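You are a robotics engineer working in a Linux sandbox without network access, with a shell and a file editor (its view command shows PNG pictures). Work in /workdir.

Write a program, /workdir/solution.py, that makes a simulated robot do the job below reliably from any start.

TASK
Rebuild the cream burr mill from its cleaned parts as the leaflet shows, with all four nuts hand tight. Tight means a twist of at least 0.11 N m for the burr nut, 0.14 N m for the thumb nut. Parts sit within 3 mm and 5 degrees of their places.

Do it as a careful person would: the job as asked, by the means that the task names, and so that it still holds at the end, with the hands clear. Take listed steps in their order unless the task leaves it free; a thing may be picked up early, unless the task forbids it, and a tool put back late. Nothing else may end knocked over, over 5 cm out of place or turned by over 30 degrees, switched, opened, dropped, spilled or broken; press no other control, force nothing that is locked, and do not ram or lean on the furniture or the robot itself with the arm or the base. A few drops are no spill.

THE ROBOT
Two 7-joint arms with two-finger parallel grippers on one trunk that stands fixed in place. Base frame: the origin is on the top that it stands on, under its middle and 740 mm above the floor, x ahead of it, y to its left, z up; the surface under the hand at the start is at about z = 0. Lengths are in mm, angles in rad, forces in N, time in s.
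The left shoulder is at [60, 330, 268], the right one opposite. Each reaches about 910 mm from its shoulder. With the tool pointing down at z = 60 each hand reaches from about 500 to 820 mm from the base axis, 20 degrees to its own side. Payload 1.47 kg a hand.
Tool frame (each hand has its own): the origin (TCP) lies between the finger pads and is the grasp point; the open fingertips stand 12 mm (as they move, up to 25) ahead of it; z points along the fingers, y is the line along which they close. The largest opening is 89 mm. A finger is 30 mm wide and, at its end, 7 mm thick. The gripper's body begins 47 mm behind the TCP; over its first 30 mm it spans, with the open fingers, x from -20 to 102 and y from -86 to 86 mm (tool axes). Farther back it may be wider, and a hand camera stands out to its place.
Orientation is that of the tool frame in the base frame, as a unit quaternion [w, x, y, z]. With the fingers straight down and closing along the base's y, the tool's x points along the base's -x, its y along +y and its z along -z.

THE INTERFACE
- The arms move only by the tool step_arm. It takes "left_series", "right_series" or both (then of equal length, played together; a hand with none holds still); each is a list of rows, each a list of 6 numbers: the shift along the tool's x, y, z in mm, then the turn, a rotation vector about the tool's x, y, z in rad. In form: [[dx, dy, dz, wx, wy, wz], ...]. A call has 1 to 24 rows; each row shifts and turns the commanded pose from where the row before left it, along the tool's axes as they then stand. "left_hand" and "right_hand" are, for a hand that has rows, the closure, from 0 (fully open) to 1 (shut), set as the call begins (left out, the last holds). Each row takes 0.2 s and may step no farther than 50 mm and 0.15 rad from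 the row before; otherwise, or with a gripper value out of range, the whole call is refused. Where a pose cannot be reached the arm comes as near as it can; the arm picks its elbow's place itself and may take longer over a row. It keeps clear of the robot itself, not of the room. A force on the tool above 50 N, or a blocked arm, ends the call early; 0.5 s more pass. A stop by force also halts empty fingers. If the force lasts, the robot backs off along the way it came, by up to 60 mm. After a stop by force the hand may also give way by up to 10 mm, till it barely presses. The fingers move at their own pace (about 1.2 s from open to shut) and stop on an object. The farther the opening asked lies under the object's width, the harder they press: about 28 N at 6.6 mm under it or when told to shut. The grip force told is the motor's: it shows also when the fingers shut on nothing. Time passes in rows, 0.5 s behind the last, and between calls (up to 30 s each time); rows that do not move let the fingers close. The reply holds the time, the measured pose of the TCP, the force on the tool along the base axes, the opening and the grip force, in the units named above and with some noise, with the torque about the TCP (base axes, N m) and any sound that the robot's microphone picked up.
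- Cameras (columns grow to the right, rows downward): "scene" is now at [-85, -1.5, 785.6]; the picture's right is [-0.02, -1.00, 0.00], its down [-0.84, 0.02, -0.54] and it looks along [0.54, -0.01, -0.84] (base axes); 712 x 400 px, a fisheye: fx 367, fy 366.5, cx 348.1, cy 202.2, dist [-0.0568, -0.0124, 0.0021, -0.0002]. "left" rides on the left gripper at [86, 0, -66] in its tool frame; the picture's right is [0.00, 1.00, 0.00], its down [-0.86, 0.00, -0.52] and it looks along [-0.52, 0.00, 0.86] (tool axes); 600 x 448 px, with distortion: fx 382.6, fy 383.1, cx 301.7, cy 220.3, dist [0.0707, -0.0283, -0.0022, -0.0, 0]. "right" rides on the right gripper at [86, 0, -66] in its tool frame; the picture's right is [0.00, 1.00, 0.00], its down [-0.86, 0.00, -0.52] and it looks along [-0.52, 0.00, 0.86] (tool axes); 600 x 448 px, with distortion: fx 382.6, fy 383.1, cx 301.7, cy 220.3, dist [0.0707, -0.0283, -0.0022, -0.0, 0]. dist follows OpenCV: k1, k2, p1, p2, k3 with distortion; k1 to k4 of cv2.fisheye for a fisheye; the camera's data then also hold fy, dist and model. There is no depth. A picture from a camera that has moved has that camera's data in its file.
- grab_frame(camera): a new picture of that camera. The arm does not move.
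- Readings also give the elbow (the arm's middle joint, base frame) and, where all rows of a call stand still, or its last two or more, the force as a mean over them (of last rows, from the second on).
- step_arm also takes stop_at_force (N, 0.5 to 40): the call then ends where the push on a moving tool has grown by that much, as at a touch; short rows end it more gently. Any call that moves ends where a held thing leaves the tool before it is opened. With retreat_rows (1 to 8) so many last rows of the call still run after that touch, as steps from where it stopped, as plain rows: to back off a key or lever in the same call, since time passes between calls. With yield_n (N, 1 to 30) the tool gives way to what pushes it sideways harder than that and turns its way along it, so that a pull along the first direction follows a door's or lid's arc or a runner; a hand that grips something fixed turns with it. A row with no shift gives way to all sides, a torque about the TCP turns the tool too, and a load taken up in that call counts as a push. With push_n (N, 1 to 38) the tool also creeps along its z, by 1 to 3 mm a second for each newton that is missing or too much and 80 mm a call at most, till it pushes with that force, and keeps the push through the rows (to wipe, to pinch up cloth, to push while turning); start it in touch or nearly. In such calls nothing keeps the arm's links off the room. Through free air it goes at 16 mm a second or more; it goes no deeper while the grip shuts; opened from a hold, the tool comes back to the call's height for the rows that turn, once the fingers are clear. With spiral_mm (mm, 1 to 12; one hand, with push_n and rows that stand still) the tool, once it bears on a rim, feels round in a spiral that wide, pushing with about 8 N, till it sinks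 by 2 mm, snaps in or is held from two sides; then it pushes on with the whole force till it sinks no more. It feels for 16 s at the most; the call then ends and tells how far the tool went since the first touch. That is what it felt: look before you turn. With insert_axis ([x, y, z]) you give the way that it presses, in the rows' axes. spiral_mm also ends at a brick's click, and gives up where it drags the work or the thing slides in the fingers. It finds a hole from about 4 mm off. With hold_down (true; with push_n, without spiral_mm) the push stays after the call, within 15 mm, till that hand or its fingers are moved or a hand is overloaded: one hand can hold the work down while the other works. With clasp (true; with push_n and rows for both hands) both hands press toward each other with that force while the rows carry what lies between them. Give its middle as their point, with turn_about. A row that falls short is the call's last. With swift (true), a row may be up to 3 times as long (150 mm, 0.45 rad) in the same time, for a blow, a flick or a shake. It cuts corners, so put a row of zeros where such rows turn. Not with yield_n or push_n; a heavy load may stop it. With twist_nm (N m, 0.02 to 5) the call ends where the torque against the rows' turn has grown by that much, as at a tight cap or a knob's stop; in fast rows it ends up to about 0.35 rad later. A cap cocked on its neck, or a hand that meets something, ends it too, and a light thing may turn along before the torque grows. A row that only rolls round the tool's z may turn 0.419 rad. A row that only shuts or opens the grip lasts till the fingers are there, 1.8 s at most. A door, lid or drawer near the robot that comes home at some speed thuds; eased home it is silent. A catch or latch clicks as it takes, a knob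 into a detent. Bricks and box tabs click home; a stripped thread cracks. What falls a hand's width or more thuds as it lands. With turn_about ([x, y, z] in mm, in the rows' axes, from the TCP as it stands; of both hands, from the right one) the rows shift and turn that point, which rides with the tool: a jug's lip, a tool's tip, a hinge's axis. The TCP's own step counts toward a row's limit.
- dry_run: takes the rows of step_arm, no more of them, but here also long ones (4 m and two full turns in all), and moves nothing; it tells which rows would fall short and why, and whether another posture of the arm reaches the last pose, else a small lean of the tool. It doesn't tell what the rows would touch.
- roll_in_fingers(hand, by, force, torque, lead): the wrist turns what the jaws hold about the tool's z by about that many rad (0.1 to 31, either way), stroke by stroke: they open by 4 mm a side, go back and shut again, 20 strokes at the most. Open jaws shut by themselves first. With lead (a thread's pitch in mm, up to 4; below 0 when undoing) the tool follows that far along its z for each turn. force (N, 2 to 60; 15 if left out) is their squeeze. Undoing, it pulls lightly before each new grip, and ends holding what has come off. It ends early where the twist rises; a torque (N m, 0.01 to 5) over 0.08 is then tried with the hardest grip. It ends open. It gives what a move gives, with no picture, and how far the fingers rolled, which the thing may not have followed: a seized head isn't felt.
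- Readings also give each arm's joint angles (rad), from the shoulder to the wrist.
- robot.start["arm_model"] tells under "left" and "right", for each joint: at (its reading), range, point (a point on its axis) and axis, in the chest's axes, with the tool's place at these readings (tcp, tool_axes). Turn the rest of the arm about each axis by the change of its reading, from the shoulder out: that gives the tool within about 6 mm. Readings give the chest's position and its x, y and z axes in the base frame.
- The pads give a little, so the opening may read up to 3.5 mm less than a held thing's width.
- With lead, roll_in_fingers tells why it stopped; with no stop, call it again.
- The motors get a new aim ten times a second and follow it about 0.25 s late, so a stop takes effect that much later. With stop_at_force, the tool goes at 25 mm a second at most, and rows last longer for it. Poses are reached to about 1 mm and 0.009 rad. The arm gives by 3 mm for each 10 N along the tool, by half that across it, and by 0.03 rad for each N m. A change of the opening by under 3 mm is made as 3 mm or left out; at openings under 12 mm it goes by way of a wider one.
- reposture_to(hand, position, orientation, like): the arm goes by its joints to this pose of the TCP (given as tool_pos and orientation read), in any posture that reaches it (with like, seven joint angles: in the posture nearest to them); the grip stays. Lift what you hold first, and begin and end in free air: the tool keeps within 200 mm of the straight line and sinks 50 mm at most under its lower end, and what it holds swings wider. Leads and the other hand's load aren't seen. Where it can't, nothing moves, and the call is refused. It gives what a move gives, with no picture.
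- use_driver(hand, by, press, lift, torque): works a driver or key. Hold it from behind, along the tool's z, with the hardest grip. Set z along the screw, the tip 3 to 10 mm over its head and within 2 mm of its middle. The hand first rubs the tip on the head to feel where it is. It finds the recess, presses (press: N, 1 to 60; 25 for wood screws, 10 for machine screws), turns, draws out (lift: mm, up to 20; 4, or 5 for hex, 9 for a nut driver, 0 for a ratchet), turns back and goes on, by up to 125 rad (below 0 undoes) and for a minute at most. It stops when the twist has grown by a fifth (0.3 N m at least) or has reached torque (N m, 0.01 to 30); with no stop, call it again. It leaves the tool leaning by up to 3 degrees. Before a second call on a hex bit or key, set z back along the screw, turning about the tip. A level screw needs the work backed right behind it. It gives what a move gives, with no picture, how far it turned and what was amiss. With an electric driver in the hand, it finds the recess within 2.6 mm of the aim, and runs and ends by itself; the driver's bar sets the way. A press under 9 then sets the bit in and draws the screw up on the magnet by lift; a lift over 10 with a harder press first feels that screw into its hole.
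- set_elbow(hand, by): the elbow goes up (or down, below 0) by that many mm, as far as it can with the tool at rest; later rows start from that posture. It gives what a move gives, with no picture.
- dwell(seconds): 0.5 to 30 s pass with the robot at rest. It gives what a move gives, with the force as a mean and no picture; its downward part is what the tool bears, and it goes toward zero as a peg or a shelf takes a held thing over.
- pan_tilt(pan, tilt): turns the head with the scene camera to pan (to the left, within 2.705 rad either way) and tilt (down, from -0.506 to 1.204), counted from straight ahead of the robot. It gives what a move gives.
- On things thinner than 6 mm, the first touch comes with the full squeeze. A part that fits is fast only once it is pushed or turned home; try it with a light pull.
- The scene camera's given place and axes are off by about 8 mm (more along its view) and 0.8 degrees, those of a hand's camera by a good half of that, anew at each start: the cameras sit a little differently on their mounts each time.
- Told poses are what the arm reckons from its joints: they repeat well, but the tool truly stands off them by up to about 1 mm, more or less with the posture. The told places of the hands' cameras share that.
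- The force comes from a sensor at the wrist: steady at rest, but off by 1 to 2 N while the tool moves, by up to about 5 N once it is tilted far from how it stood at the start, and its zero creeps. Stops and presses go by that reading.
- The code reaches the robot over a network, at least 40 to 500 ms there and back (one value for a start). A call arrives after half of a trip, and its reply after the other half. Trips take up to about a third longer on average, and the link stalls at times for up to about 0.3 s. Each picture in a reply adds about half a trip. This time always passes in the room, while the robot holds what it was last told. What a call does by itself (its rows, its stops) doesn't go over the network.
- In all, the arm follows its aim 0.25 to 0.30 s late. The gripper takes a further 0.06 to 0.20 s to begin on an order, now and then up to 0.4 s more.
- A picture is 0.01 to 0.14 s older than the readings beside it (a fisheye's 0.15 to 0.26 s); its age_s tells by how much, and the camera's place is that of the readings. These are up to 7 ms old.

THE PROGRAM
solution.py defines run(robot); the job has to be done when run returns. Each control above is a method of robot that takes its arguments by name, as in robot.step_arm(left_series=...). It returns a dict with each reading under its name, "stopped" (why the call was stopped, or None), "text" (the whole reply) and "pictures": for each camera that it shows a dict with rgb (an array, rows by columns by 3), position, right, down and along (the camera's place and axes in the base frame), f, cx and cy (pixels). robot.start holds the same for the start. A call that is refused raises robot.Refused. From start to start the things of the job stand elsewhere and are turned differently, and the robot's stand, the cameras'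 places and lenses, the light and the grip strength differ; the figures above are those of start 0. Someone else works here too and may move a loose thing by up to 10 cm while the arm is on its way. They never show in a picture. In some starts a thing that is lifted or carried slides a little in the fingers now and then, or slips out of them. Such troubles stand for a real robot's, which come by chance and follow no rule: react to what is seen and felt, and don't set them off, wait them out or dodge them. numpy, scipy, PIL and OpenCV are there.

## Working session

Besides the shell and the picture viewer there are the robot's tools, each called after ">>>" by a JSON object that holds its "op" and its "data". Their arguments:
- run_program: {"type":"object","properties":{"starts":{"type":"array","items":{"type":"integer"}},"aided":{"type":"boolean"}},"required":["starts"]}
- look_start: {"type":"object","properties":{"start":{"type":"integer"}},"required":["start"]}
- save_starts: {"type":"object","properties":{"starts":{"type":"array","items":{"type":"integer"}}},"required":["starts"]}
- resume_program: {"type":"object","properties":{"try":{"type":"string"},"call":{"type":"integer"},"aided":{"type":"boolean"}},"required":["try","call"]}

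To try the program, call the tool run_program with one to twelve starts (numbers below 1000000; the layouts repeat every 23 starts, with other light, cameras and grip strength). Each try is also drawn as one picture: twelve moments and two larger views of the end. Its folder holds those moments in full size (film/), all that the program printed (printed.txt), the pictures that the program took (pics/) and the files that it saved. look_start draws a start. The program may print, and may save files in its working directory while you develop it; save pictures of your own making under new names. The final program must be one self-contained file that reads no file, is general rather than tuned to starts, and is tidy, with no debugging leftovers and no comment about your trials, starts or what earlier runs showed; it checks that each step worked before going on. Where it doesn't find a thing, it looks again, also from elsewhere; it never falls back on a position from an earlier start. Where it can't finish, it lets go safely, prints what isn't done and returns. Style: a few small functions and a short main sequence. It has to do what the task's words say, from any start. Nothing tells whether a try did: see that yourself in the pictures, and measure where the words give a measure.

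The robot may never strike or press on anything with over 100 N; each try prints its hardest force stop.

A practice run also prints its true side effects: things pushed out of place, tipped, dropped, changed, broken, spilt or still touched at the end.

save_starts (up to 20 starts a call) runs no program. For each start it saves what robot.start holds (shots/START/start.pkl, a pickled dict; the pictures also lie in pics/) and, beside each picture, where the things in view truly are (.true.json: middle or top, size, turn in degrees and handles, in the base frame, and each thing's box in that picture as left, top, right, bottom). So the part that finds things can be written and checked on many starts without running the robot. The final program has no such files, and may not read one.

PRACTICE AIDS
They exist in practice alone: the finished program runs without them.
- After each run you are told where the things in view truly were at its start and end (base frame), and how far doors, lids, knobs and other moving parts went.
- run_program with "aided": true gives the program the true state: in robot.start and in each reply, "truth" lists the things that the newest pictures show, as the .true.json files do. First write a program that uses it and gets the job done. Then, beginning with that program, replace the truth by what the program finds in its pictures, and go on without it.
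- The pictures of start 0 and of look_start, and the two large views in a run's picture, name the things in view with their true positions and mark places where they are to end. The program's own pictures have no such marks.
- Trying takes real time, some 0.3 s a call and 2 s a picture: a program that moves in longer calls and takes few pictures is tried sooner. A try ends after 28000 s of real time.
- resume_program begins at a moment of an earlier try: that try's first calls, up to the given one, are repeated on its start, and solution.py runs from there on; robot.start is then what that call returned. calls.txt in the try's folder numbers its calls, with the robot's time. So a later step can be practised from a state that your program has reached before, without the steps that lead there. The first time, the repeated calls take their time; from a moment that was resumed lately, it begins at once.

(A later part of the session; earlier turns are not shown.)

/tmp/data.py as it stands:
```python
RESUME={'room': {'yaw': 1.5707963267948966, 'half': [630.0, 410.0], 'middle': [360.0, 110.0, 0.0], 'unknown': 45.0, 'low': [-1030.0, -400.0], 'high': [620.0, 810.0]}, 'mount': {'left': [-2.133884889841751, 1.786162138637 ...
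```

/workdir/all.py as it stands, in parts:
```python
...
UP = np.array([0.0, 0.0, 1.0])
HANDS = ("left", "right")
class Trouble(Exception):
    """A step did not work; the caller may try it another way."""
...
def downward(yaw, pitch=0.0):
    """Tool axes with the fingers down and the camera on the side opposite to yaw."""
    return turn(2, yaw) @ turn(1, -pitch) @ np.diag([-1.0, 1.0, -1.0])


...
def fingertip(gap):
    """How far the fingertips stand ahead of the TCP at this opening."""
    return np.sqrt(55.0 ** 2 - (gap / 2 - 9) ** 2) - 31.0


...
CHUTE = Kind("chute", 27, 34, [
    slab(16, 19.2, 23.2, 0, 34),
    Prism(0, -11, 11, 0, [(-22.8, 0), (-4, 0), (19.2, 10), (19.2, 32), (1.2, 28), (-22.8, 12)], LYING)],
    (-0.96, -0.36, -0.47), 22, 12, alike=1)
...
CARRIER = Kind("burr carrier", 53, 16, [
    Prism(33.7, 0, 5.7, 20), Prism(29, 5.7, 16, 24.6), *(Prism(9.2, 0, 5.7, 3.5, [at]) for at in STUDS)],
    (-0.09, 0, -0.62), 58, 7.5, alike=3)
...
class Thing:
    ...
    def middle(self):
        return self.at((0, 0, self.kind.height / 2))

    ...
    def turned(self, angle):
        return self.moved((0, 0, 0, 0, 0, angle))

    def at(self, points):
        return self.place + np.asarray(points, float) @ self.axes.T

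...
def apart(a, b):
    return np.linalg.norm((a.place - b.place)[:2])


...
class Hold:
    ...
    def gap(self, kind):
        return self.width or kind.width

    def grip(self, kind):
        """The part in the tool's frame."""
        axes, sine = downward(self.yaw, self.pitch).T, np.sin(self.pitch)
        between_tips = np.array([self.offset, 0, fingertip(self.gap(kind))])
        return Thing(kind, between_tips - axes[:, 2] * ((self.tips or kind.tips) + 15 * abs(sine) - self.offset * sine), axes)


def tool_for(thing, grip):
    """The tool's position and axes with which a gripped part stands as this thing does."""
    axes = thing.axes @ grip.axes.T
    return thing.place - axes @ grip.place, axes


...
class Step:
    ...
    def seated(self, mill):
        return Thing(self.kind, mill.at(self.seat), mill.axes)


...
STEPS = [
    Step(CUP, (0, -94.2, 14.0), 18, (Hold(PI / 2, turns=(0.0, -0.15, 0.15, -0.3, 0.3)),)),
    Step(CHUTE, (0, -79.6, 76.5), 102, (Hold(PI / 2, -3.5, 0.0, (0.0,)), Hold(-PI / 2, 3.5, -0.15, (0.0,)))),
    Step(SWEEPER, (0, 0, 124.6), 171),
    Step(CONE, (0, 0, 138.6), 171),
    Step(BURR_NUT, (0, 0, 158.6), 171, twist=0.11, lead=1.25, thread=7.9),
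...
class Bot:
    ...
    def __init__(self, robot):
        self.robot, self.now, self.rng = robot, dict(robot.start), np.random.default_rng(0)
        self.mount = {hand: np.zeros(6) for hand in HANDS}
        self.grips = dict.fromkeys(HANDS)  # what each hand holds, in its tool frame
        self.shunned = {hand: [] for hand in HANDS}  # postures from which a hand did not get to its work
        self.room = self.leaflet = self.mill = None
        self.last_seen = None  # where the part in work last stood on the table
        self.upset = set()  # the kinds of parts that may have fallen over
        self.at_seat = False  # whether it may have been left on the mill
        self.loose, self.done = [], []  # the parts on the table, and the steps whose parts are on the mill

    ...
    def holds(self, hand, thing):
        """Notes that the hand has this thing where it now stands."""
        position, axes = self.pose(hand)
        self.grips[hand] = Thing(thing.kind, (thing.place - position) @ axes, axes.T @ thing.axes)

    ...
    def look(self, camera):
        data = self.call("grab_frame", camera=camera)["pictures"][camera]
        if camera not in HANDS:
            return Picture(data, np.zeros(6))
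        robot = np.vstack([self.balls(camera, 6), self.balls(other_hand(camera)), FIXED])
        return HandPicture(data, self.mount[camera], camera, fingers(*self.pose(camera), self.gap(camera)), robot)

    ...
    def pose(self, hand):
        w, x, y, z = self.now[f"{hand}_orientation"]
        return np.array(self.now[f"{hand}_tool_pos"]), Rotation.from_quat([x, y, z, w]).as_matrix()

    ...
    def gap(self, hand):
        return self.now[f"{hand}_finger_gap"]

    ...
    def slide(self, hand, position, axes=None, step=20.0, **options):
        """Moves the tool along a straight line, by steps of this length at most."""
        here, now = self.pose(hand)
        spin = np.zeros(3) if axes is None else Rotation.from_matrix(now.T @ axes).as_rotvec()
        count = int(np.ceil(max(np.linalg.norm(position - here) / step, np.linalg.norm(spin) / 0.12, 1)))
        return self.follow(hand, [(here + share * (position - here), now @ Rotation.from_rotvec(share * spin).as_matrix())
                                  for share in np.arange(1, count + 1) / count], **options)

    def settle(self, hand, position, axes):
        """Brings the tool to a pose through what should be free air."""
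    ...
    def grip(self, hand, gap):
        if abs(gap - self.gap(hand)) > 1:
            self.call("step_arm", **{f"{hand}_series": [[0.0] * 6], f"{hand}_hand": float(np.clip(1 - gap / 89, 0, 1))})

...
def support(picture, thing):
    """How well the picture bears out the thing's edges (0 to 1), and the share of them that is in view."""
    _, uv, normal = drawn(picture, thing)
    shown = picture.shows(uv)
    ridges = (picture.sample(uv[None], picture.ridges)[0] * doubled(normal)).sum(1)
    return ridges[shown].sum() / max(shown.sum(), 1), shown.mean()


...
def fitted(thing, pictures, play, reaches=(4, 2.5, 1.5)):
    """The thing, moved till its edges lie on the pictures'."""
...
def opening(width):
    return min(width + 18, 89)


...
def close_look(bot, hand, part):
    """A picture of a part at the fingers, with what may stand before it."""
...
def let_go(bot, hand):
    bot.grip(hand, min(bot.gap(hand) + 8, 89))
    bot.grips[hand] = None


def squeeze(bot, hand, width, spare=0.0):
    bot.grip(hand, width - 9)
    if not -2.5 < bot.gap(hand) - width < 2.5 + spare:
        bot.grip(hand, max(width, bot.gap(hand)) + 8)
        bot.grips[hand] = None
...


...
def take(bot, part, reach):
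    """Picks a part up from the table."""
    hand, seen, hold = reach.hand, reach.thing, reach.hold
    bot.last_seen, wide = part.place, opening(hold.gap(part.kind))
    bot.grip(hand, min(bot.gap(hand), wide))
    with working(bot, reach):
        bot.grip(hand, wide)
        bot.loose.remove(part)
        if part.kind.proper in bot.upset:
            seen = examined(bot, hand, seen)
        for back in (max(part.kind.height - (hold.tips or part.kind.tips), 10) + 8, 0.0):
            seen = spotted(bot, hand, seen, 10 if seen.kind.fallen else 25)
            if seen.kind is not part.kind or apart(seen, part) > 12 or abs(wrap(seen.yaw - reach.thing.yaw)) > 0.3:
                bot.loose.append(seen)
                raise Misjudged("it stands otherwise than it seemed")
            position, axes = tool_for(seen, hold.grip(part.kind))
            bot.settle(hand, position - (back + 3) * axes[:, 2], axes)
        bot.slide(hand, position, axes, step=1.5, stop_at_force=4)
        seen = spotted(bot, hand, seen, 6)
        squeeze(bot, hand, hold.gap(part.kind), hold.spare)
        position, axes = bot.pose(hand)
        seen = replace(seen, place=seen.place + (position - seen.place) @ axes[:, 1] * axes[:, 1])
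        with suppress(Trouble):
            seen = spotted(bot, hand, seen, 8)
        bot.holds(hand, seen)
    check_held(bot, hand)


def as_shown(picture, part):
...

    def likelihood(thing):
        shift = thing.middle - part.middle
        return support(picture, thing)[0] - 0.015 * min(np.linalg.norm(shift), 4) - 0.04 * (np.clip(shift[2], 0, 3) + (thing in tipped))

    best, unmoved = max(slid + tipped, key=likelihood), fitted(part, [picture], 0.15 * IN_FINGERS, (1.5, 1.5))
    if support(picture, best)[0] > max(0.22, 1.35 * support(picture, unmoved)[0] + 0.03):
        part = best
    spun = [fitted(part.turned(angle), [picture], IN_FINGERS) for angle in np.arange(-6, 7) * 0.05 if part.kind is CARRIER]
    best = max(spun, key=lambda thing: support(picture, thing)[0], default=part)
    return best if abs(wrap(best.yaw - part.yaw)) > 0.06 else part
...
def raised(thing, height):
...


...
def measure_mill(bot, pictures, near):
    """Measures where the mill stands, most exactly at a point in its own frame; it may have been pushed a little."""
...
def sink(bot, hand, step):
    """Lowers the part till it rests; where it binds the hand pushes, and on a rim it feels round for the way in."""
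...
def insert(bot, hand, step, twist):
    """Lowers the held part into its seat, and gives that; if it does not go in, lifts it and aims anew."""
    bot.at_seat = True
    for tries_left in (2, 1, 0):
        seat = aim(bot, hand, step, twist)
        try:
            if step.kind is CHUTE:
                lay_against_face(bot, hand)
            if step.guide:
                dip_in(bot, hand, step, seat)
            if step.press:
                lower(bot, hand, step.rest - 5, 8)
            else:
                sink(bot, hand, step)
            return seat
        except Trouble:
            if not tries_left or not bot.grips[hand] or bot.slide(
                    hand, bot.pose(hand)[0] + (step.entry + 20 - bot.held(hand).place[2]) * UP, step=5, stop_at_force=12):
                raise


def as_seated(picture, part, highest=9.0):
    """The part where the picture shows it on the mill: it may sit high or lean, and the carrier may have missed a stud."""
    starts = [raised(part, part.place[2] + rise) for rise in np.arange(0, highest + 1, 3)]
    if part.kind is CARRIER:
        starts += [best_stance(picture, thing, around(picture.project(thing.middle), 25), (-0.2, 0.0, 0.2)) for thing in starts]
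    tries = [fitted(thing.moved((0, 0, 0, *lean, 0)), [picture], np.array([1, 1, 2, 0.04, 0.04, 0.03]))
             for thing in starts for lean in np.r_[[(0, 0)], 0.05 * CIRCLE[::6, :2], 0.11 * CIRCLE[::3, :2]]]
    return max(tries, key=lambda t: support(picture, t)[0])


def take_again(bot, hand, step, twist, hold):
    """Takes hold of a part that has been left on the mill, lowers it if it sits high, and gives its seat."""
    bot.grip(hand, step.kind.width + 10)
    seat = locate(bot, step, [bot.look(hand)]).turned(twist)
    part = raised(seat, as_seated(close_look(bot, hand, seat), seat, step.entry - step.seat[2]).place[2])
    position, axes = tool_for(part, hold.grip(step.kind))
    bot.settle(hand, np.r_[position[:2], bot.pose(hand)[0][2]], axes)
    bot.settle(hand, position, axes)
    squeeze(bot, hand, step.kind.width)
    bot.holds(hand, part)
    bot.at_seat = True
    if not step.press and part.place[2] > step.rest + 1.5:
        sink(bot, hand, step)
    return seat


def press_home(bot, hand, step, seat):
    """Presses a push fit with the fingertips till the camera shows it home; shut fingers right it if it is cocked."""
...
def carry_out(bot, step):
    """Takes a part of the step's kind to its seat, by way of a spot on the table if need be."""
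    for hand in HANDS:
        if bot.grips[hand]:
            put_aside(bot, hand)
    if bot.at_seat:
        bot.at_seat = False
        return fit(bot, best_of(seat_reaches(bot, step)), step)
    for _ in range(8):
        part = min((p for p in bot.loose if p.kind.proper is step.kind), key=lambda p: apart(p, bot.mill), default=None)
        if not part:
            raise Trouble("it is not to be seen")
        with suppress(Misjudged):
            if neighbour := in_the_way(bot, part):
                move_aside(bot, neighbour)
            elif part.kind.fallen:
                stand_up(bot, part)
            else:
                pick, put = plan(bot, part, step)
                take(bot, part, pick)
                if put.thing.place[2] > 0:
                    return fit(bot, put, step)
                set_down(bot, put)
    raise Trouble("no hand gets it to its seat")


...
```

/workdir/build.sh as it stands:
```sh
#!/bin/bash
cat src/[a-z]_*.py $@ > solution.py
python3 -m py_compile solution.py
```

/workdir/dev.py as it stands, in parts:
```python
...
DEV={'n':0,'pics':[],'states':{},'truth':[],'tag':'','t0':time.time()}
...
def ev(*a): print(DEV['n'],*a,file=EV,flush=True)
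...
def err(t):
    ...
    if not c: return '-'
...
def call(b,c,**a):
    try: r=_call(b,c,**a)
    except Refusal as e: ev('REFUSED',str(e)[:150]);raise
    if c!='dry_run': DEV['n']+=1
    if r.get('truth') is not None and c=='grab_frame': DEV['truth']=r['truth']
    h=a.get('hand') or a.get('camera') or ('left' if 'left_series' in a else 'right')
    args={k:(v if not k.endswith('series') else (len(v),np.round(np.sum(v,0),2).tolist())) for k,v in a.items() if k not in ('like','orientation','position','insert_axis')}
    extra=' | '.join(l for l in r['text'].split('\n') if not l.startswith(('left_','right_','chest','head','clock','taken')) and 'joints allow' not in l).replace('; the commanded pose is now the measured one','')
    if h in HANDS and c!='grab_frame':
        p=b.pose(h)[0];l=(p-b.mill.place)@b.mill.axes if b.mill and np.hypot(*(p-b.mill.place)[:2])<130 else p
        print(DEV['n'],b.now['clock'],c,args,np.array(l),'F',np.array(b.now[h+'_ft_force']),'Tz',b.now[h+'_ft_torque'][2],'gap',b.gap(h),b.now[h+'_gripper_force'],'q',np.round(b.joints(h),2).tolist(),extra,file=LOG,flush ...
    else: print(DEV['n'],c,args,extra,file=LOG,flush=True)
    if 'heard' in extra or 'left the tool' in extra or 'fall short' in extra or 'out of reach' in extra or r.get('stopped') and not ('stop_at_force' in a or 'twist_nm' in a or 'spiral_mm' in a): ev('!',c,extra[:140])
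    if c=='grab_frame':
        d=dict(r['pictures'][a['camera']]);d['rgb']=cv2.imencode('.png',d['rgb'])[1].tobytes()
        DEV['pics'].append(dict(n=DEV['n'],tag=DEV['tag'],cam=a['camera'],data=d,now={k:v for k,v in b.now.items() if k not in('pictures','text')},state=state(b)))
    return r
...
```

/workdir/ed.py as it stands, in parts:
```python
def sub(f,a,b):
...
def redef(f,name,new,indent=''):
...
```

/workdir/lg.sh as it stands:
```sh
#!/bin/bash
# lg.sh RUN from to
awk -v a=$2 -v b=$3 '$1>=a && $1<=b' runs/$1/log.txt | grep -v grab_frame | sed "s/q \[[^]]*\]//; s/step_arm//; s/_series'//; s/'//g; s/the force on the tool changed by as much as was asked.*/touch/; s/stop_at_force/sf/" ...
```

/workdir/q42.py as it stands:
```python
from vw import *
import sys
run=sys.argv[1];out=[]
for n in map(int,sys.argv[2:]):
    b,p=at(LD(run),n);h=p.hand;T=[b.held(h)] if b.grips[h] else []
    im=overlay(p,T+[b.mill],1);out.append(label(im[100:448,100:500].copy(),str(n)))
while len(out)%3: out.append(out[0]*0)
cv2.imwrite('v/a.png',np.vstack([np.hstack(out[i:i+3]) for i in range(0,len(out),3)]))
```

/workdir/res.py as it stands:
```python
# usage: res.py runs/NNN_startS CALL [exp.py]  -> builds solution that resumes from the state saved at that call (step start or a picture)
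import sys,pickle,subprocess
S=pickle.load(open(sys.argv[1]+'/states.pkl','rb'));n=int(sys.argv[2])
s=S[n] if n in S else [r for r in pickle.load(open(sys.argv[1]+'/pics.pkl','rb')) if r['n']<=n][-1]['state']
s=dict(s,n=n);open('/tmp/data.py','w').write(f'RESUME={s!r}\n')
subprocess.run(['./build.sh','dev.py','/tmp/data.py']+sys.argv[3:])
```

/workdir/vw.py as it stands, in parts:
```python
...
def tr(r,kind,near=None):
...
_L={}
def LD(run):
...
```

```bash
cd /workdir && cat > ed19.py <<'E'
from ed import *
redef('k','take_again','''def take_again(bot, hand, step, twist, hold):
    """Takes hold of a part that has been left on the mill, lowers it if it sits high, and gives its seat."""
    bot.grip(hand, step.kind.width + (24 if step.press else 10))
    measure_mill(bot, [bot.look(hand)], step.seat)
    seat = step.seated(bot.mill).turned(twist)
    part = raised(seat, as_seated(close_look(bot, hand, seat), seat, step.entry - step.seat[2]).place[2])
    position, axes = tool_for(part, hold.grip(step.kind))
    bot.settle(hand, np.r_[position[:2], bot.pose(hand)[0][2]], axes)
    bot.settle(hand, position, axes)
    squeeze(bot, hand, step.kind.width)
    bot.holds(hand, part)
    bot.at_seat = True
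    if not step.press and part.place[2] > step.rest + 1.5:
        sink(bot, hand, step)
    return seat
''')
sub('l','''        if not part:
            raise Trouble("it is not to be seen")''','''        if not part:
            bot.at_seat = bot.offered is step
            raise Trouble("it is not to be seen")''')
sub('k','''    bot.at_seat = True
    for tries_left in (2, 1, 0):''','''    bot.at_seat, bot.offered = True, step
    for tries_left in (2, 1, 0):''')
sub('k','''    bot.last_seen, wide = part.place, opening(hold.gap(part.kind))''','''    bot.last_seen, bot.offered, wide = part.place, None, opening(hold.gap(part.kind))''')
sub('f','''        self.upset = set()  # the kinds of parts that may have fallen over
        self.at_seat = False  # whether it may have been left on the mill
''','''        self.offered = None  # the step whose seat it has been brought to since then
        self.at_seat = False  # whether it is to be sought there first
        self.upset = set()  # the kinds of parts that may have fallen over
''')
E
python3 ed19.py && cat > q62.py <<'E'
from vw import *
import glob
for d in sorted(glob.glob('runs/04[35]_*')):
    run=d[5:];P=LD(run);out=[]
    for r in P:
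        if r['tag'] in('press_home','check_seat') and r['cam'] in HANDS:
            b,p=at(P,r['n']);step=STEPS[len(b.done)];b.look=lambda h:p
            if step.kind in (CHUTE,CARRIER): continue
            seat=step.seated(b.mill);p=close_look(b,p.hand,seat);s=as_seated(p,seat);t=tr(r,step.kind,seat.place)
            right=fitted(seat,[p],np.array([1,1,.5,.01,.01,.02]))
            good=t and t['tilt']<2 and abs(t['foot_top_z'][0]-seat.place[2])<1.6
            if r['tag']=='press_home': bad=not(s.place[2]<seat.place[2]+2 and s.tilt<0.05)
            else: bad=((s.middle[2] > seat.middle[2] + 3 or s.tilt > 0.1 or apart(s, seat) > 4) and support(p, s)[0] > max(0.25, 1.4 * support(p, right)[0] + 0.05))
            if bad==bool(good) or (r['tag']=='press_home' and s.tilt>0.035): out.append(f"{r['n']} {r['tag'][:5]} {step.kind.name[:6]} good={good} bad={bad} dz{s.place[2]-seat.place[2]:.1f} t{np.degrees(s.tilt):.1f} true {t and (t['foot_top_z'][0],t['tilt'])}")
    print(run,*out,sep='\n  ',flush=True)
E
./build.sh && (python3 q62.py > q62.out 2>&1 &) ; sleep 20; cat > exp.py <<'E'

def resumed(bot):
    hand='left';step=STEPS[13];seat=step.seated(bot.mill);bot.at_seat=True;bot.offered=step
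    let_go(bot,hand)
    press_home(bot,hand,step,seat)
    ev('TRUE',[(t['name'],t['foot_top_z'],t['tilt']) for t in DEV['truth'] if 'tube' in t['name']])
E
python3 res.py runs/045_start22 1031 exp.py; cat q62.out; grep -n "^103[01]" runs/045_start22/calls.txt | cut -c1-150; head -3 runs/045_start22/calls.txt | cut -c1-200
```

```text
043_start22
043_start23
1030:1030 1905.3 s grab_frame
1031:1031 1909.0 s step_arm
1 2.7 s pan_tilt
2 4.0 s dwell
3 4.4 s grab_frame
```

>>> {"op": "resume_program", "data": {"try": "045_start22", "call": 1031, "aided": true}}

```text
start 22: the program ran to its end; ended at 1953 s after 23 calls; force stops 0; side effects: none; picture: runs/046_start22/film.png
truly, at the start (base frame, mm): burr mill middle [187.0, -201.0, 86.0], turned 90.0 degrees; dosing cup middle [278.0, 230.0, 26.0], turned 83.0 degrees; chute middle [183.0, 124.0, 17.0], turned -14.0 degrees; sweeper wheel middle [363.0, -92.0, 7.0], turned 64.0 degrees; cone burr middle [474.0, 34.0, 10.0], turned -64.0 degrees; burr carrier middle [182.0, -48.0, 8.0], turned -132.0 degrees; ring burr middle [340.0, -196.0, 11.0], turned 140.0 degrees; spacer middle [379.0, -407.0, 8.0], turned -113.0 degrees; bean tube middle [439.0, 458.0, 35.0], turned 38.0 degrees; bean tube stopper middle [540.0, 147.0, 15.0], turned -54.0 degrees; burr nut middle [365.0, 7.0, 9.0], turned 85.0 degrees; thumb nut middle [410.0, -288.0, 13.0], turned -106.0 degrees; thumb nut middle [351.0, -334.0, 13.0], turned -140.0 degrees; leaflet middle [616.0, -366.0, 133.0], turned -91.0 degrees
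truly, at the end (base frame, mm): burr mill middle [187.0, -201.0, 86.0], turned 90.0 degrees; dosing cup middle [248.0, -200.0, 40.0], turned 12.0 degrees; chute middle [234.0, -201.0, 92.0], turned 90.0 degrees; burr carrier middle [144.0, -201.0, 149.0], turned 90.0 degrees; ring burr middle [154.0, -201.0, 157.0], turned -177.0 degrees; spacer middle [176.0, -163.0, 133.0], turned 37.0 degrees; spacer middle [176.0, -239.0, 133.0], turned -37.0 degrees; spacer middle [110.0, -201.0, 133.0], turned 173.0 degrees; bean tube middle [154.0, -202.0, 193.0], turned -64.0 degrees; bean tube stopper middle [540.0, 147.0, 15.0], turned -54.0 degrees; burr nut middle [154.0, -201.0, 168.0], turned 93.0 degrees; thumb nut middle [176.0, -239.0, 158.0], turned -127.0 degrees; thumb nut middle [110.0, -201.0, 158.0], turned 34.0 degrees; thumb nut middle [176.0, -163.0, 158.0], turned -10.0 degrees
```

```bash
cd /workdir && cut -c1-160 runs/046_start22/ev.txt; W=190 ./lg.sh 046_start22 1030 1075; cat q62.out
```

```text
1038    seen [ 0.8 -0.7  7. ] t0 e(0.1,-0.2,0.6) 0.50/1.00
1045    seen [ 0.1 -1.3  2.8] t6 e(-2.6,2.3,3.4) TILT6 0.47/0.99
1054    seen [ 1. -1.  1.] t2 e(0.3,0.5,0.6) TILT2 0.46/1.00
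1054   pressed 28.5 F [-0.5  0.3 -0.1]
1054 TRUE [('bean tube', [157.0, 229.0], 2), ('bean tube stopper', [0.0, 30.0], 0)]
1054 TRUTH [('burr mill', [0.0, 171.0], 0), ('dosing cup', [14.0, 66.0], 0), ('chute', [74.0, 110.0], 2), ('sweeper wheel', [125.0, 139.0], 0), ('cone burr', [1
1054 END real=2093 cpu=5 rss=158
1032 1910.8  {left: (1, [0.0, 0.0, 0.0, 0.0, 0.0, 0.0]), left_hand: 0.2685393258426967} [  2.7  -1.7 240.4] F [-0.2  0.5 -0.2] Tz -0.01 gap 65.2 0.1  
1033 1913.3  {left: (8, [-0.25, 0.51, -36.19, 0.03, 0.01, -0.0])} [  3.3  -2.1 276.8] F [-0.4  0.4 -0.5] Tz -0.01 gap 65.2 0.0  
1034 1914.4  {left: (1, [-0.0, -0.0, 0.2, 0.0, -0.0, 0.0])} [  3.1  -2.3 277.1] F [-0.4  0.3 -0.2] Tz -0.01 gap 65.2 0.1  
1035 1915.5  {left: (1, [-3.83, -0.4, 0.5, -0.01, -0.0, -0.0]), sf: 6} [ -0.3   0.3 275.6] F [-0.1 -0.1 -0.1] Tz -0.02 gap 65.2 0.0  
1036 1916.5  {left: (1, [0.41, 0.17, -1.0, 0.0, -0.0, 0.0]), sf: 6} [ -0.4   0.4 277.1] F [-0.2  0.1 -0.1] Tz -0.01 gap 65.2 0.0  
1037 1918.0  {left: (1, [0.0, 0.0, 0.0, 0.0, 0.0, 0.0]), left_hand: 0.4269662921348315} [  0.5  -0.6 277. ] F [-0.4  0.2 -0.2] Tz -0.02 gap 51.3 0.0  
1039 1920.7  {left: (1, [-0.85, 0.41, 0.4, 0.0, -0.0, 0.0]), sf: 6} [ -0.9  -0.4 276.9] F [-0.5  0.3 -0.2] Tz -0.01 gap 51.3 0.1  
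1040 1922.3  {left: (2, [0.45, -0.14, 16.83, 0.0, -0.0, 0.0]), sf: 6} [ -0.5  -0.3 260. ] F [-0.5  0.3  0.1] Tz 0.0 gap 51.3 0.0  
1041 1927.9  {left: (24, [0.29, -0.45, 24.93, -0.0, -0.0, -0.01]), sf: 24} [ -0.6   2.3 237. ] F [-3.7  3.4  3.9] Tz 0.0 gap 49.3 3.0  
1042 1930.4  {left: (8, [-0.02, 0.04, -39.6, 0.0, 0.0, -0.0])} [ -0.7  -0.4 273.5] F [-0.2  0.2 -0.5] Tz -0.02 gap 50.8 0.1  
1043 1931.4  {left: (1, [-0.0, 0.01, -3.1, 0.0, 0.0, -0.0])} [ -0.3  -0.4 276.5] F [ 0.2  0.  -0.2] Tz -0.01 gap 50.8 0.1  
1044 1932.5  {left: (1, [0.07, -0.44, -0.1, -0.01, -0.0, 0.01]), sf: 6} [ -0.1   0.3 276.8] F [-0.2  0.3 -0.2] Tz -0.01 gap 50.8 0.1  
1046 1936.0  {left: (1, [0.0, 0.0, 0.0, 0.0, 0.0, 0.0]), left_hand: 1.0} [ -0.1   0.1 276.8] F [-0.4  0.  -0.4] Tz -0.02 gap 0.0 22.4  
1047 1937.7  {left: (3, [4.7, -20.35, 0.16, 0.0, -0.0, -0.0]), sf: 6} [ 14.2  15.5 276.6] F [-0.6  0.1 -0.3] Tz -0.02 gap 0.0 22.2  
1048 1939.3  {left: (2, [0.07, 0.08, 19.34, 0.0, 0.01, 0.0]), sf: 6} [ 14.1  15.2 256.7] F [-0.2  0.3  0. ] Tz -0.01 gap 0.0 22.2  
1049 1945.0  {left: (24, [2.84, -7.76, 19.84, -0.0, -0.0, 0.0]), sf: 28} [ 19.4  22.4 251.5] F [-2.9  6.  20.6] Tz 0.01 gap 0.0 22.7  
1050 1947.0  {left: (6, [-0.14, 0.12, -25.1, 0.01, 0.01, -0.01])} [ 20.9  20.3 262. ] F [-0.3  0.4 -0.3] Tz -0.02 gap 0.0 22.8  
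1051 1948.5  {left: (3, [0.14, -0.08, -14.6, -0.01, -0.01, 0.01])} [ 21.1  20.9 276.5] F [-0.7 -0.3 -0.7] Tz -0.02 gap 0.0 22.2  
1052 1950.6  {left: (3, [-7.76, 28.72, -0.13, -0.0, 0.01, -0.01]), sf: 6} [ -0.2  -0.4 276.8] F [-0.2  0.1 -0.6] Tz -0.02 gap 0.0 22.7  
1053 1952.4  {left: (1, [0.0, 0.0, 0.0, 0.0, 0.0, 0.0]), left_hand: 0.4269662921348315} [ -0.1   0.  276.6] F [-0.5  0.3 -0.1] Tz -0.01 gap 50.8 0.0  
043_start22
043_start23
043_start24
  701 check spacer good=False bad=False dz2.4 t2.0 true (125.0, 180)
043_start25
  795 press stoppe good=False bad=False dz0.9 t1.6 true (219.0, 2)
  797 check stoppe good=False bad=False dz0.7 t1.9 true (219.0, 2)
043_start3
043_start35
  774 press stoppe good=False bad=True dz3.8 t6.8 true (218.0, 8)
  779 press stoppe good=False bad=True dz2.9 t5.4 true (219.0, 6)
  784 press stoppe good=False bad=True dz3.2 t5.5 true (219.0, 6)
  789 press stoppe good=False bad=True dz3.2 t5.6 true (219.0, 6)
  801 press stoppe good=False bad=True dz2.8 t5.7 true (219.0, 6)
  807 press stoppe good=False bad=True dz3.4 t5.6 true (219.0, 6)
  812 press stoppe good=False bad=True dz3.4 t5.7 true (219.0, 6)
  819 press stoppe good=False bad=True dz3.1 t5.8 true (219.0, 6)
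  833 press stoppe good=False bad=True dz3.0 t6.2 true (219.0, 7)
  838 press stoppe good=False bad=True dz2.4 t5.9 true (219.0, 7)
  843 press stoppe good=False bad=True dz3.5 t6.0 true (219.0, 7)
  849 press stoppe good=False bad=True dz2.8 t6.0 true (219.0, 7)
  1033 press stoppe good=False bad=True dz3.5 t5.6 true (219.0, 6)
  1038 press stoppe good=False bad=True dz3.3 t5.4 true (219.0, 6)
043_start36
043_start38
  752 press bean t good=False bad=True dz5.8 t3.1 true (161.0, 3)
  759 press bean t good=False bad=False dz1.0 t2.5 true (156.0, 3)
  761 check bean t good=False bad=False dz1.2 t2.6 true (156.0, 3)
043_start39
  745 press bean t good=True bad=True dz0.1 t3.6 true (157.0, 0)
  782 press stoppe good=False bad=True dz5.4 t2.0 true (223.0, 2)
043_start7
043_start8
  1168 press stoppe good=False bad=True dz4.1 t6.3 true (219.0, 6)
043_start9
045_start17
  736 press stoppe good=False bad=True dz3.2 t3.4 true (222.0, 2)
  741 press stoppe good=True bad=True dz0.5 t4.8 true (219.0, 0)
045_start18
045_start20
  846 press stoppe good=False bad=True dz5.9 t3.7 true (222.0, 3)
  851 press stoppe good=False bad=True dz5.5 t4.7 true (221.0, 4)
045_start22
  637 check thumb  good=None bad=False dz0.8 t1.7 true None
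  1041 press bean t good=False bad=True dz3.5 t5.0 true (156.0, 7)
  1046 press bean t good=False bad=True dz3.7 t6.0 true (156.0, 6)
  1053 press bean t good=False bad=True dz3.3 t5.7 true (156.0, 6)
045_start27
045_start28
045_start29
  835 press stoppe good=True bad=True dz-1.9 t6.8 true (219.0, 0)
  840 press stoppe good=True bad=True dz-2.0 t6.8 true (219.0, 0)
045_start33
045_start34
045_start37
045_start7
  745 press stoppe good=False bad=True dz5.4 t3.9 true (223.0, 3)
045_start9
  1057 press stoppe good=False bad=True dz6.0 t3.1 true (223.0, 3)
```

```bash
cd /workdir && ls runs/034_start2 runs/035_start2; grep -h "stop_at_force': \(1[5-9]\|[23][0-9]\)\|push_n" runs/03[45]_start2/log.txt runs/03[45]_start2/printed.txt 2>/dev/null | sed "s/q \[[^]]*\]//; s/step_arm//; s/_series'//; s/'//g" | cut -c1-170 | tail -14
cat > ed20.py <<'E'
from ed import *
sub('k','''    return max(tries, key=lambda t: support(picture, t)[0])


def take_again''','''
    def likelihood(thing):
        sunk = part.place[2] - thing.place[2] + part.kind.radius * np.sin(thing.tilt)
        return support(picture, thing)[0] - 0.03 * max(sunk - 1, 0) - 0.3 * thing.tilt

    return max(tries, key=likelihood)


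def take_again''')
E
python3 ed20.py && ./build.sh && (python3 q62.py > q62.out 2>&1 &) ; sleep 15; cat > exp.py <<'E'

def resumed(bot):
    hand='left';step=replace(STEPS[13],press=(47,70));seat=step.seated(bot.mill);bot.at_seat=True;bot.offered=step
    let_go(bot,hand)
    press_home(bot,hand,step,seat)
    ev('TRUE',[(t['name'],t['foot_top_z'],t['tilt']) for t in DEV['truth'] if 'tube' in t['name']])
E
python3 res.py runs/045_start22 1031 exp.py
```

```text
runs/034_start2:
calls.txt
ev.txt
film
film.png
log.txt
pics
pics.pkl
printed.txt
solution.py
states.pkl

runs/035_start2:
calls.txt
ev.txt
film
film.png
log.txt
pics
pics.pkl
printed.txt
solution.py
states.pkl
945 1781.3  {right: (24, [-0.26, 0.18, 27.83, 0.0, 0.0, 0.0]), stop_at_force: 20} [ -2.1   2.8 253.9] F [-0.6  0.4  2.2] Tz 0.02 gap 45.6 0.0  stopped in row 18 (right ha
946 1786.3  {right: (18, [-1.56, -0.19, 21.38, 0.0, 0.0, 0.0]), stop_at_force: 36} [  2.1   3.5 238.7] F [-0.2 -8.  13.3] Tz 0.0 gap 47.3 3.7  
```

>>> {"op": "resume_program", "data": {"try": "045_start22", "call": 1031, "aided": true}}

```text
start 22: the program ran to its end; ended at 1951 s after 23 calls; force stops 0; side effects: bg hopper is still touched; picture: runs/047_start22/film.png
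truly, at the start (base frame, mm): burr mill middle [187.0, -201.0, 86.0], turned 90.0 degrees; dosing cup middle [278.0, 230.0, 26.0], turned 83.0 degrees; chute middle [183.0, 124.0, 17.0], turned -14.0 degrees; sweeper wheel middle [363.0, -92.0, 7.0], turned 64.0 degrees; cone burr middle [474.0, 34.0, 10.0], turned -64.0 degrees; burr carrier middle [182.0, -48.0, 8.0], turned -132.0 degrees; ring burr middle [340.0, -196.0, 11.0], turned 140.0 degrees; spacer middle [379.0, -407.0, 8.0], turned -113.0 degrees; bean tube middle [439.0, 458.0, 35.0], turned 38.0 degrees; bean tube stopper middle [540.0, 147.0, 15.0], turned -54.0 degrees; burr nut middle [365.0, 7.0, 9.0], turned 85.0 degrees; thumb nut middle [410.0, -288.0, 13.0], turned -106.0 degrees; thumb nut middle [351.0, -334.0, 13.0], turned -140.0 degrees; leaflet middle [616.0, -366.0, 133.0], turned -91.0 degrees
truly, at the end (base frame, mm): burr mill middle [187.0, -201.0, 86.0], turned 90.0 degrees; dosing cup middle [248.0, -200.0, 40.0], turned 12.0 degrees; chute middle [234.0, -201.0, 92.0], turned 90.0 degrees; sweeper wheel middle [154.0, -201.0, 132.0], turned 50.0 degrees; cone burr middle [154.0, -201.0, 149.0], turned -8.0 degrees; burr carrier middle [144.0, -201.0, 149.0], turned 90.0 degrees; ring burr middle [153.0, -201.0, 190.0], turned -175.0 degrees; spacer middle [176.0, -163.0, 133.0], turned 37.0 degrees; spacer middle [176.0, -239.0, 133.0], turned -37.0 degrees; spacer middle [110.0, -201.0, 133.0], turned 173.0 degrees; bean tube middle [153.0, -201.0, 225.0], turned -62.0 degrees; bean tube stopper middle [540.0, 147.0, 15.0], turned -54.0 degrees; thumb nut middle [176.0, -239.0, 158.0], turned -127.0 degrees; thumb nut middle [110.0, -201.0, 158.0], turned 34.0 degrees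; thumb nut middle [176.0, -163.0, 158.0], turned -10.0 degrees
```

```bash
cd /workdir && cut -c1-160 runs/047_start22/ev.txt; W=190 ./lg.sh 047_start22 1038 1075; python3 q42.py 047_start22 1038 1045 1054; grep -v "^04" q62.out | grep -c .; grep "good=True\|good=False bad=False" q62.out; tail -1 q62.out
```

```text
1038    seen [ 0.5 -0.7  6.9] t0 e(-0.1,-0.1,0.5) 0.48/0.99
1046    seen [ 0.4 -0.2  2.6] t2 e(-0.2,2.3,-30.8) TILT1 0.18/0.99
1054    seen [-0.  -0.2 -0.4] t0 e(0.3,0.4,-32.8) TILT1 0.20/0.99
1054   pressed 27.3 F [-0.6 -0.1 -2. ]
1054 TRUE [('bean tube', [189.0, 260.0], 1)]
1054 TRUTH [('burr mill', [0.0, 171.0], 0), ('dosing cup', [14.0, 66.0], 0), ('chute', [74.0, 110.0], 2), ('sweeper wheel', [125.0, 139.0], 0), ('cone burr', [1
1054 END real=119 cpu=4 rss=158
1039 1920.8  {left: (1, [-0.92, 0.39, 0.4, 0.0, -0.0, 0.0]), sf: 6} [ -0.9  -0.4 276.9] F [-0.4  0.4 -0.1] Tz -0.02 gap 47.3 0.1  
1040 1922.4  {left: (2, [0.39, -0.17, 16.34, 0.0, -0.0, 0.0]), sf: 6} [ -0.4  -0.1 260.5] F [-0.4  0.1 -0.4] Tz -0.02 gap 47.3 0.0  
1041 1928.6  {left: (24, [0.3, -0.23, 24.84, -0.01, -0.0, -0.01]), sf: 24} [ -1.3   2.7 239.8] F [-5.8  3.5  9.5] Tz 0.02 gap 48.1 5.2  
1042 1931.1  {left: (8, [-0.13, -0.03, -36.8, -0.0, 0.01, -0.0])} [ -0.5  -0.6 271.1] F [-0.5 -0.1 -1.6] Tz -0.02 gap 47.6 0.0  
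1043 1932.3  {left: (2, [-0.01, -0.02, -5.5, -0.0, 0.0, 0.01])} [ -0.8  -0.2 277.4] F [-0.4 -0.2 -1.5] Tz -0.02 gap 47.6 0.1  
1044 1933.4  {left: (1, [0.6, -0.52, 0.8, 0.01, -0.0, -0.0]), sf: 6} [  0.2  -0.4 275.7] F [-0.2 -0.2 -1.7] Tz -0.01 gap 47.6 0.1  
1045 1934.5  {left: (1, [-0.36, -0.2, -0.9, -0.0, -0.01, -0.0]), sf: 6} [ -0.3  -0.1 276.2] F [-0.1  0.1 -2.2] Tz -0.01 gap 47.6 0.1  
1047 1937.2  {left: (1, [-1.61, 2.11, -0.4, -0.0, 0.0, -0.0]), sf: 6} [ -2.6  -1.  276.9] F [-0.5  0.2 -1.8] Tz -0.02 gap 47.6 0.0  
1048 1938.9  {left: (3, [-0.02, 0.11, 20.69, 0.01, 0.0, -0.0]), sf: 6} [ -2.4  -0.8 256. ] F [-0.6  0.6 -1.7] Tz -0.02 gap 47.6 0.1  
1049 1944.6  {left: (24, [1.69, -1.83, 20.34, -0.0, -0.0, -0.0]), sf: 28} [ -3.4   1.  249.8] F [-2.7  2.7 16.8] Tz -0.04 gap 45.5 3.7  
1050 1946.7  {left: (6, [-0.27, 0.1, -26.8, 0.01, 0.02, 0.0])} [ -1.   -0.3 262.7] F [-0.3  0.  -1.9] Tz -0.01 gap 43.5 0.0  
1051 1948.2  {left: (3, [0.11, -0.0, -13.9, -0.0, -0.01, -0.0])} [ -1.   -0.7 277.2] F [-0.4  0.1 -2.2] Tz -0.02 gap 43.5 0.1  
1052 1949.2  {left: (1, [0.52, -1.05, 0.6, -0.0, -0.0, -0.0]), sf: 6} [ -0.2   0.3 276. ] F [-0.4  0.  -1.9] Tz -0.02 gap 43.5 0.1  
1053 1950.3  {left: (1, [0.0, 0.0, 0.0, 0.0, 0.0, 0.0]), left_hand: 0.4719101123595506} [ -0.1   0.3 276. ] F [-0.6 -0.1 -2. ] Tz -0.02 gap 43.5 0.0  
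30
  701 check spacer good=False bad=False dz2.1 t0.9 true (125.0, 180)
  795 press stoppe good=False bad=False dz0.9 t1.6 true (219.0, 2)
  797 check stoppe good=False bad=False dz0.7 t1.7 true (219.0, 2)
  759 press bean t good=False bad=False dz1.0 t2.5 true (156.0, 3)
  761 check bean t good=False bad=False dz1.2 t2.6 true (156.0, 3)
  741 press stoppe good=True bad=True dz0.5 t4.8 true (219.0, 0)
  840 press stoppe good=True bad=False dz1.3 t2.8 true (219.0, 0)
045_start33
```

```bash
cd /workdir; sed -n 5,14p src/g_match.py; grep -n "def fingers" -A12 src/*.py | cut -c1-190; cat > exp.py <<'E'

def resumed(bot):
    hand='left';step=STEPS[13];seat=step.seated(bot.mill);bot.at_seat=True;bot.offered=step
    let_go(bot,hand)
    axes=bot.pose(hand)[1];upright=downward(np.arctan2(-axes[0, 1], axes[1, 1]));home=226.6
    bot.slide(hand,np.r_[bot.pose(hand)[0][:2],home+50],upright,step=5)
    bot.settle(hand,np.r_[seat.place[:2],home+50],upright)
    seen=as_seated(close_look(bot,hand,seat),seat);ev('seen',seen.place-seat.place,err(seen))
    g=22;bot.grip(hand,g);top=seen.at(70*UP)+fingertip(g)*UP
    bot.settle(hand,top+5*UP,upright);bot.look(hand)
    for k in range(10):
        st=bot.slide(hand,np.r_[top[:2],bot.pose(hand)[0][2]-3],upright,step=1.5,stop_at_force=24)
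        bot.look(hand)
        ev('depth below home',round(home+fingertip(g)-bot.pose(hand)[0][2],1),np.array(bot.now[hand+'_ft_force']),bot.gap(hand),bot.now[hand+'_gripper_force'],[(t['foot_top_z'],t['tilt']) for t in DEV['truth'] if t['name']=='bean tube'])
        if st or bot.now[hand+'_ft_force'][2]>24: break
    bot.grip(hand,10)
    bot.slide(hand,np.r_[top[:2],home+50],upright,step=5);bot.grip(hand,51);bot.look(hand)
    ev('TRUE',[(t['name'],t['foot_top_z'],t['tilt']) for t in DEV['truth'] if 'tube' in t['name']])
E
python3 res.py runs/045_start22 1031 exp.py
```

```text
FINGER_OUTLINE = np.array([  # straight pieces of an open finger's outline as its camera sees it, in the tool frame
    [(14.3, 52.15, 0), (14.3, 52.15, 8)], [(14.3, 47.7, 10.5), (14.3, 50.3, 10.5)],
    [(-9.7, 44.4, 10.16), (8.3, 44.4, 10.16)], [(-14.7, 44.4, -5), (-14.7, 44.4, 7)]])


def fingers(position, axes, gap):
    """A hand's fingers as a thing, to tell what they hide."""
    tip, inner = fingertip(gap), gap / 2
    parts = [(15, 0, 8, tip - 70, tip - 1), (11, 0, 14.5, tip - 70, tip - 12), (15, 0, 30, tip - 75, tip - 50)]
    prisms = [slab(x, *sorted([side * (inner + a), side * (inner + b)]), low, high)
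src/g_match.py:10:def fingers(position, axes, gap):
src/g_match.py-11-    """A hand's fingers as a thing, to tell what they hide."""
src/g_match.py-12-    tip, inner = fingertip(gap), gap / 2
src/g_match.py-13-    parts = [(15, 0, 8, tip - 70, tip - 1), (11, 0, 14.5, tip - 70, tip - 12), (15, 0, 30, tip - 75, tip - 50)]
src/g_match.py-14-    prisms = [slab(x, *sorted([side * (inner + a), side * (inner + b)]), low, high)
src/g_match.py-15-              for side in (-1, 1) for x, a, b, low, high in parts]
src/g_match.py-16-    return Thing(Kind("fingers", 60, 70, prisms), position, axes)
src/g_match.py-17-
src/g_match.py-18-
src/g_match.py-19-class HandPicture(Picture):
src/g_match.py-20-    """A picture by a hand's camera; it is blind where the fingers or the robot's other parts (as balls) show."""
src/g_match.py-21-
src/g_match.py-22-    def __init__(self, data, mount, hand, fingers, robot):
```

>>> {"op": "resume_program", "data": {"try": "045_start22", "call": 1031, "aided": true}}

```text
start 22: the program ran to its end; ended at 1946 s after 31 calls; force stops 0; side effects: none; picture: runs/048_start22/film.png
truly, at the start (base frame, mm): burr mill middle [187.0, -201.0, 86.0], turned 90.0 degrees; dosing cup middle [278.0, 230.0, 26.0], turned 83.0 degrees; chute middle [183.0, 124.0, 17.0], turned -14.0 degrees; sweeper wheel middle [363.0, -92.0, 7.0], turned 64.0 degrees; cone burr middle [474.0, 34.0, 10.0], turned -64.0 degrees; burr carrier middle [182.0, -48.0, 8.0], turned -132.0 degrees; ring burr middle [340.0, -196.0, 11.0], turned 140.0 degrees; spacer middle [379.0, -407.0, 8.0], turned -113.0 degrees; bean tube middle [439.0, 458.0, 35.0], turned 38.0 degrees; bean tube stopper middle [540.0, 147.0, 15.0], turned -54.0 degrees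; burr nut middle [365.0, 7.0, 9.0], turned 85.0 degrees; thumb nut middle [410.0, -288.0, 13.0], turned -106.0 degrees; thumb nut middle [351.0, -334.0, 13.0], turned -140.0 degrees; leaflet middle [616.0, -366.0, 133.0], turned -91.0 degrees
truly, at the end (base frame, mm): burr mill middle [187.0, -201.0, 86.0], turned 90.0 degrees; dosing cup middle [248.0, -200.0, 40.0], turned 12.0 degrees; chute middle [234.0, -201.0, 92.0], turned 90.0 degrees; burr carrier middle [144.0, -201.0, 149.0], turned 90.0 degrees; ring burr middle [154.0, -201.0, 157.0], turned -176.0 degrees; spacer middle [176.0, -239.0, 133.0], turned -37.0 degrees; spacer middle [110.0, -201.0, 133.0], turned 173.0 degrees; bean tube middle [153.0, -201.0, 198.0], turned -64.0 degrees; thumb nut middle [176.0, -239.0, 158.0], turned -127.0 degrees; thumb nut middle [110.0, -201.0, 158.0], turned 34.0 degrees; thumb nut middle [176.0, -163.0, 158.0], turned -10.0 degrees
```

```bash
cd /workdir && cut -c1-160 runs/048_start22/ev.txt
```

```text
1035 seen [ 0.4 -0.7  6.8] e(-0.3,-0.1,0.4)
1040 depth below home -8.3 [-0.4  0.1 -0.2] 22.0 0.0 [([163.0, 234.0], 0)]
1042 depth below home -5.6 [-0.5  0.1  0.2] 22.0 0.1 [([163.0, 234.0], 0)]
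1044 depth below home -3.1 [-0.3  0.2 -0.4] 22.0 0.1 [([163.0, 234.0], 0)]
1046 depth below home 0.6 [-0.4 -0.2 -0.1] 22.0 0.1 [([163.0, 234.0], 0)]
1048 depth below home 2.8 [0.2 0.5 1.1] 21.5 0.1 [([163.0, 234.0], 0)]
1050 depth below home 3.9 [0.5 0.5 3.9] 21.2 0.0 [([163.0, 234.0], 1)]
1052 depth below home 8.2 [ 0.4 -0.1  2.4] 21.2 0.1 [([163.0, 234.0], 1)]
1054 depth below home 11.2 [ 0.  -0.9  2.2] 20.9 0.1 [([163.0, 234.0], 1)]
1056 depth below home 13.7 [-0.1  0.6  3.4] 20.9 0.1 [([163.0, 233.0], 1)]
1058 depth below home 16.5 [-0.2  0.2  3.5] 20.9 0.1 [([163.0, 233.0], 1)]
1062 TRUE [('bean tube', [163.0, 233.0], 1)]
1062 TRUTH [('burr mill', [0.0, 171.0], 0), ('dosing cup', [14.0, 66.0], 0), ('chute', [74.0, 110.0], 2), ('burr carrier', [141.0, 157.0], 0), ('ring burr', [14
1062 END real=97 cpu=2 rss=133
```

```bash
cd /workdir && sed -i 's/g=22;/g=27;/; s/for k in range(10)/for k in range(18)/' exp.py && python3 res.py runs/045_start22 1031 exp.py
```

```text
(no output)
```

>>> {"op": "resume_program", "data": {"try": "045_start22", "call": 1031, "aided": true}}

```text
start 22: the program ran to its end; ended at 1951 s after 36 calls; force stops 0; side effects: none; picture: runs/049_start22/film.png
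truly, at the start (base frame, mm): burr mill middle [187.0, -201.0, 86.0], turned 90.0 degrees; dosing cup middle [278.0, 230.0, 26.0], turned 83.0 degrees; chute middle [183.0, 124.0, 17.0], turned -14.0 degrees; sweeper wheel middle [363.0, -92.0, 7.0], turned 64.0 degrees; cone burr middle [474.0, 34.0, 10.0], turned -64.0 degrees; burr carrier middle [182.0, -48.0, 8.0], turned -132.0 degrees; ring burr middle [340.0, -196.0, 11.0], turned 140.0 degrees; spacer middle [379.0, -407.0, 8.0], turned -113.0 degrees; bean tube middle [439.0, 458.0, 35.0], turned 38.0 degrees; bean tube stopper middle [540.0, 147.0, 15.0], turned -54.0 degrees; burr nut middle [365.0, 7.0, 9.0], turned 85.0 degrees; thumb nut middle [410.0, -288.0, 13.0], turned -106.0 degrees; thumb nut middle [351.0, -334.0, 13.0], turned -140.0 degrees; leaflet middle [616.0, -366.0, 133.0], turned -91.0 degrees
truly, at the end (base frame, mm): burr mill middle [187.0, -201.0, 86.0], turned 90.0 degrees; dosing cup middle [248.0, -200.0, 40.0], turned 12.0 degrees; chute middle [234.0, -201.0, 92.0], turned 90.0 degrees; burr carrier middle [144.0, -201.0, 149.0], turned 90.0 degrees; ring burr middle [154.0, -202.0, 157.0], turned -175.0 degrees; spacer middle [176.0, -239.0, 133.0], turned -37.0 degrees; spacer middle [110.0, -201.0, 133.0], turned 173.0 degrees; bean tube middle [154.0, -202.0, 192.0], turned -63.0 degrees; bean tube stopper middle [540.0, 147.0, 15.0], turned -54.0 degrees; burr nut middle [154.0, -201.0, 168.0], turned 93.0 degrees; thumb nut middle [176.0, -239.0, 158.0], turned -127.0 degrees; thumb nut middle [110.0, -201.0, 158.0], turned 34.0 degrees; thumb nut middle [176.0, -163.0, 158.0], turned -10.0 degrees
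```

```bash
cd /workdir && cut -c1-160 runs/049_start22/ev.txt
```

```text
1035 seen [ 0.4 -0.7  6.8] e(-0.3,-0.1,0.4)
1041 depth below home -8.7 [-0.8  0.1 -0.5] 27.3 0.1 [([163.0, 234.0], 0)]
1043 depth below home -5.8 [0.2 0.2 1.1] 27.3 0.0 [([163.0, 234.0], 1)]
1045 depth below home -3.2 [0.4 0.5 1.6] 26.7 0.0 [([163.0, 234.0], 1)]
1047 depth below home -0.5 [ 1.3 -0.1  2. ] 27.3 0.1 [([163.0, 234.0], 0)]
1049 depth below home -0.3 [1.4 0.4 6.4] 27.3 0.1 [([163.0, 233.0], 0)]
1051 depth below home -0.2 [ 0.3  0.2 10.1] 27.3 0.1 [([163.0, 234.0], 1)]
1053 depth below home 0.6 [-0.2  1.1 13.7] 27.3 0.0 [([162.0, 233.0], 1)]
1055 depth below home 1.6 [ 0.6  0.2 14.7] 27.3 0.0 [([161.0, 231.0], 0)]
1057 depth below home 3.0 [ 0.7  1.3 17. ] 27.3 0.0 [([160.0, 230.0], 0)]
1059 depth below home 6.0 [-0.4 -0.3 17.7] 27.3 0.0 [([157.0, 227.0], 0)]
1061 depth below home 6.1 [-0.5  2.4 22.8] 27.3 0.1 [([157.0, 227.0], 0)]
1063 depth below home 6.1 [ 0.1  2.8 26.6] 27.3 0.1 [([157.0, 227.0], 0)]
1064 ! step_arm stopped in row 1 (left hand): the held thing left the tool
1067 TRUE [('bean tube', [157.0, 227.0], 0)]
1067 TRUTH [('burr mill', [0.0, 171.0], 0), ('dosing cup', [14.0, 66.0], 0), ('chute', [74.0, 110.0], 2), ('burr carrier', [141.0, 157.0], 0), ('ring burr', [14
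1067 END real=152 cpu=2 rss=133
```

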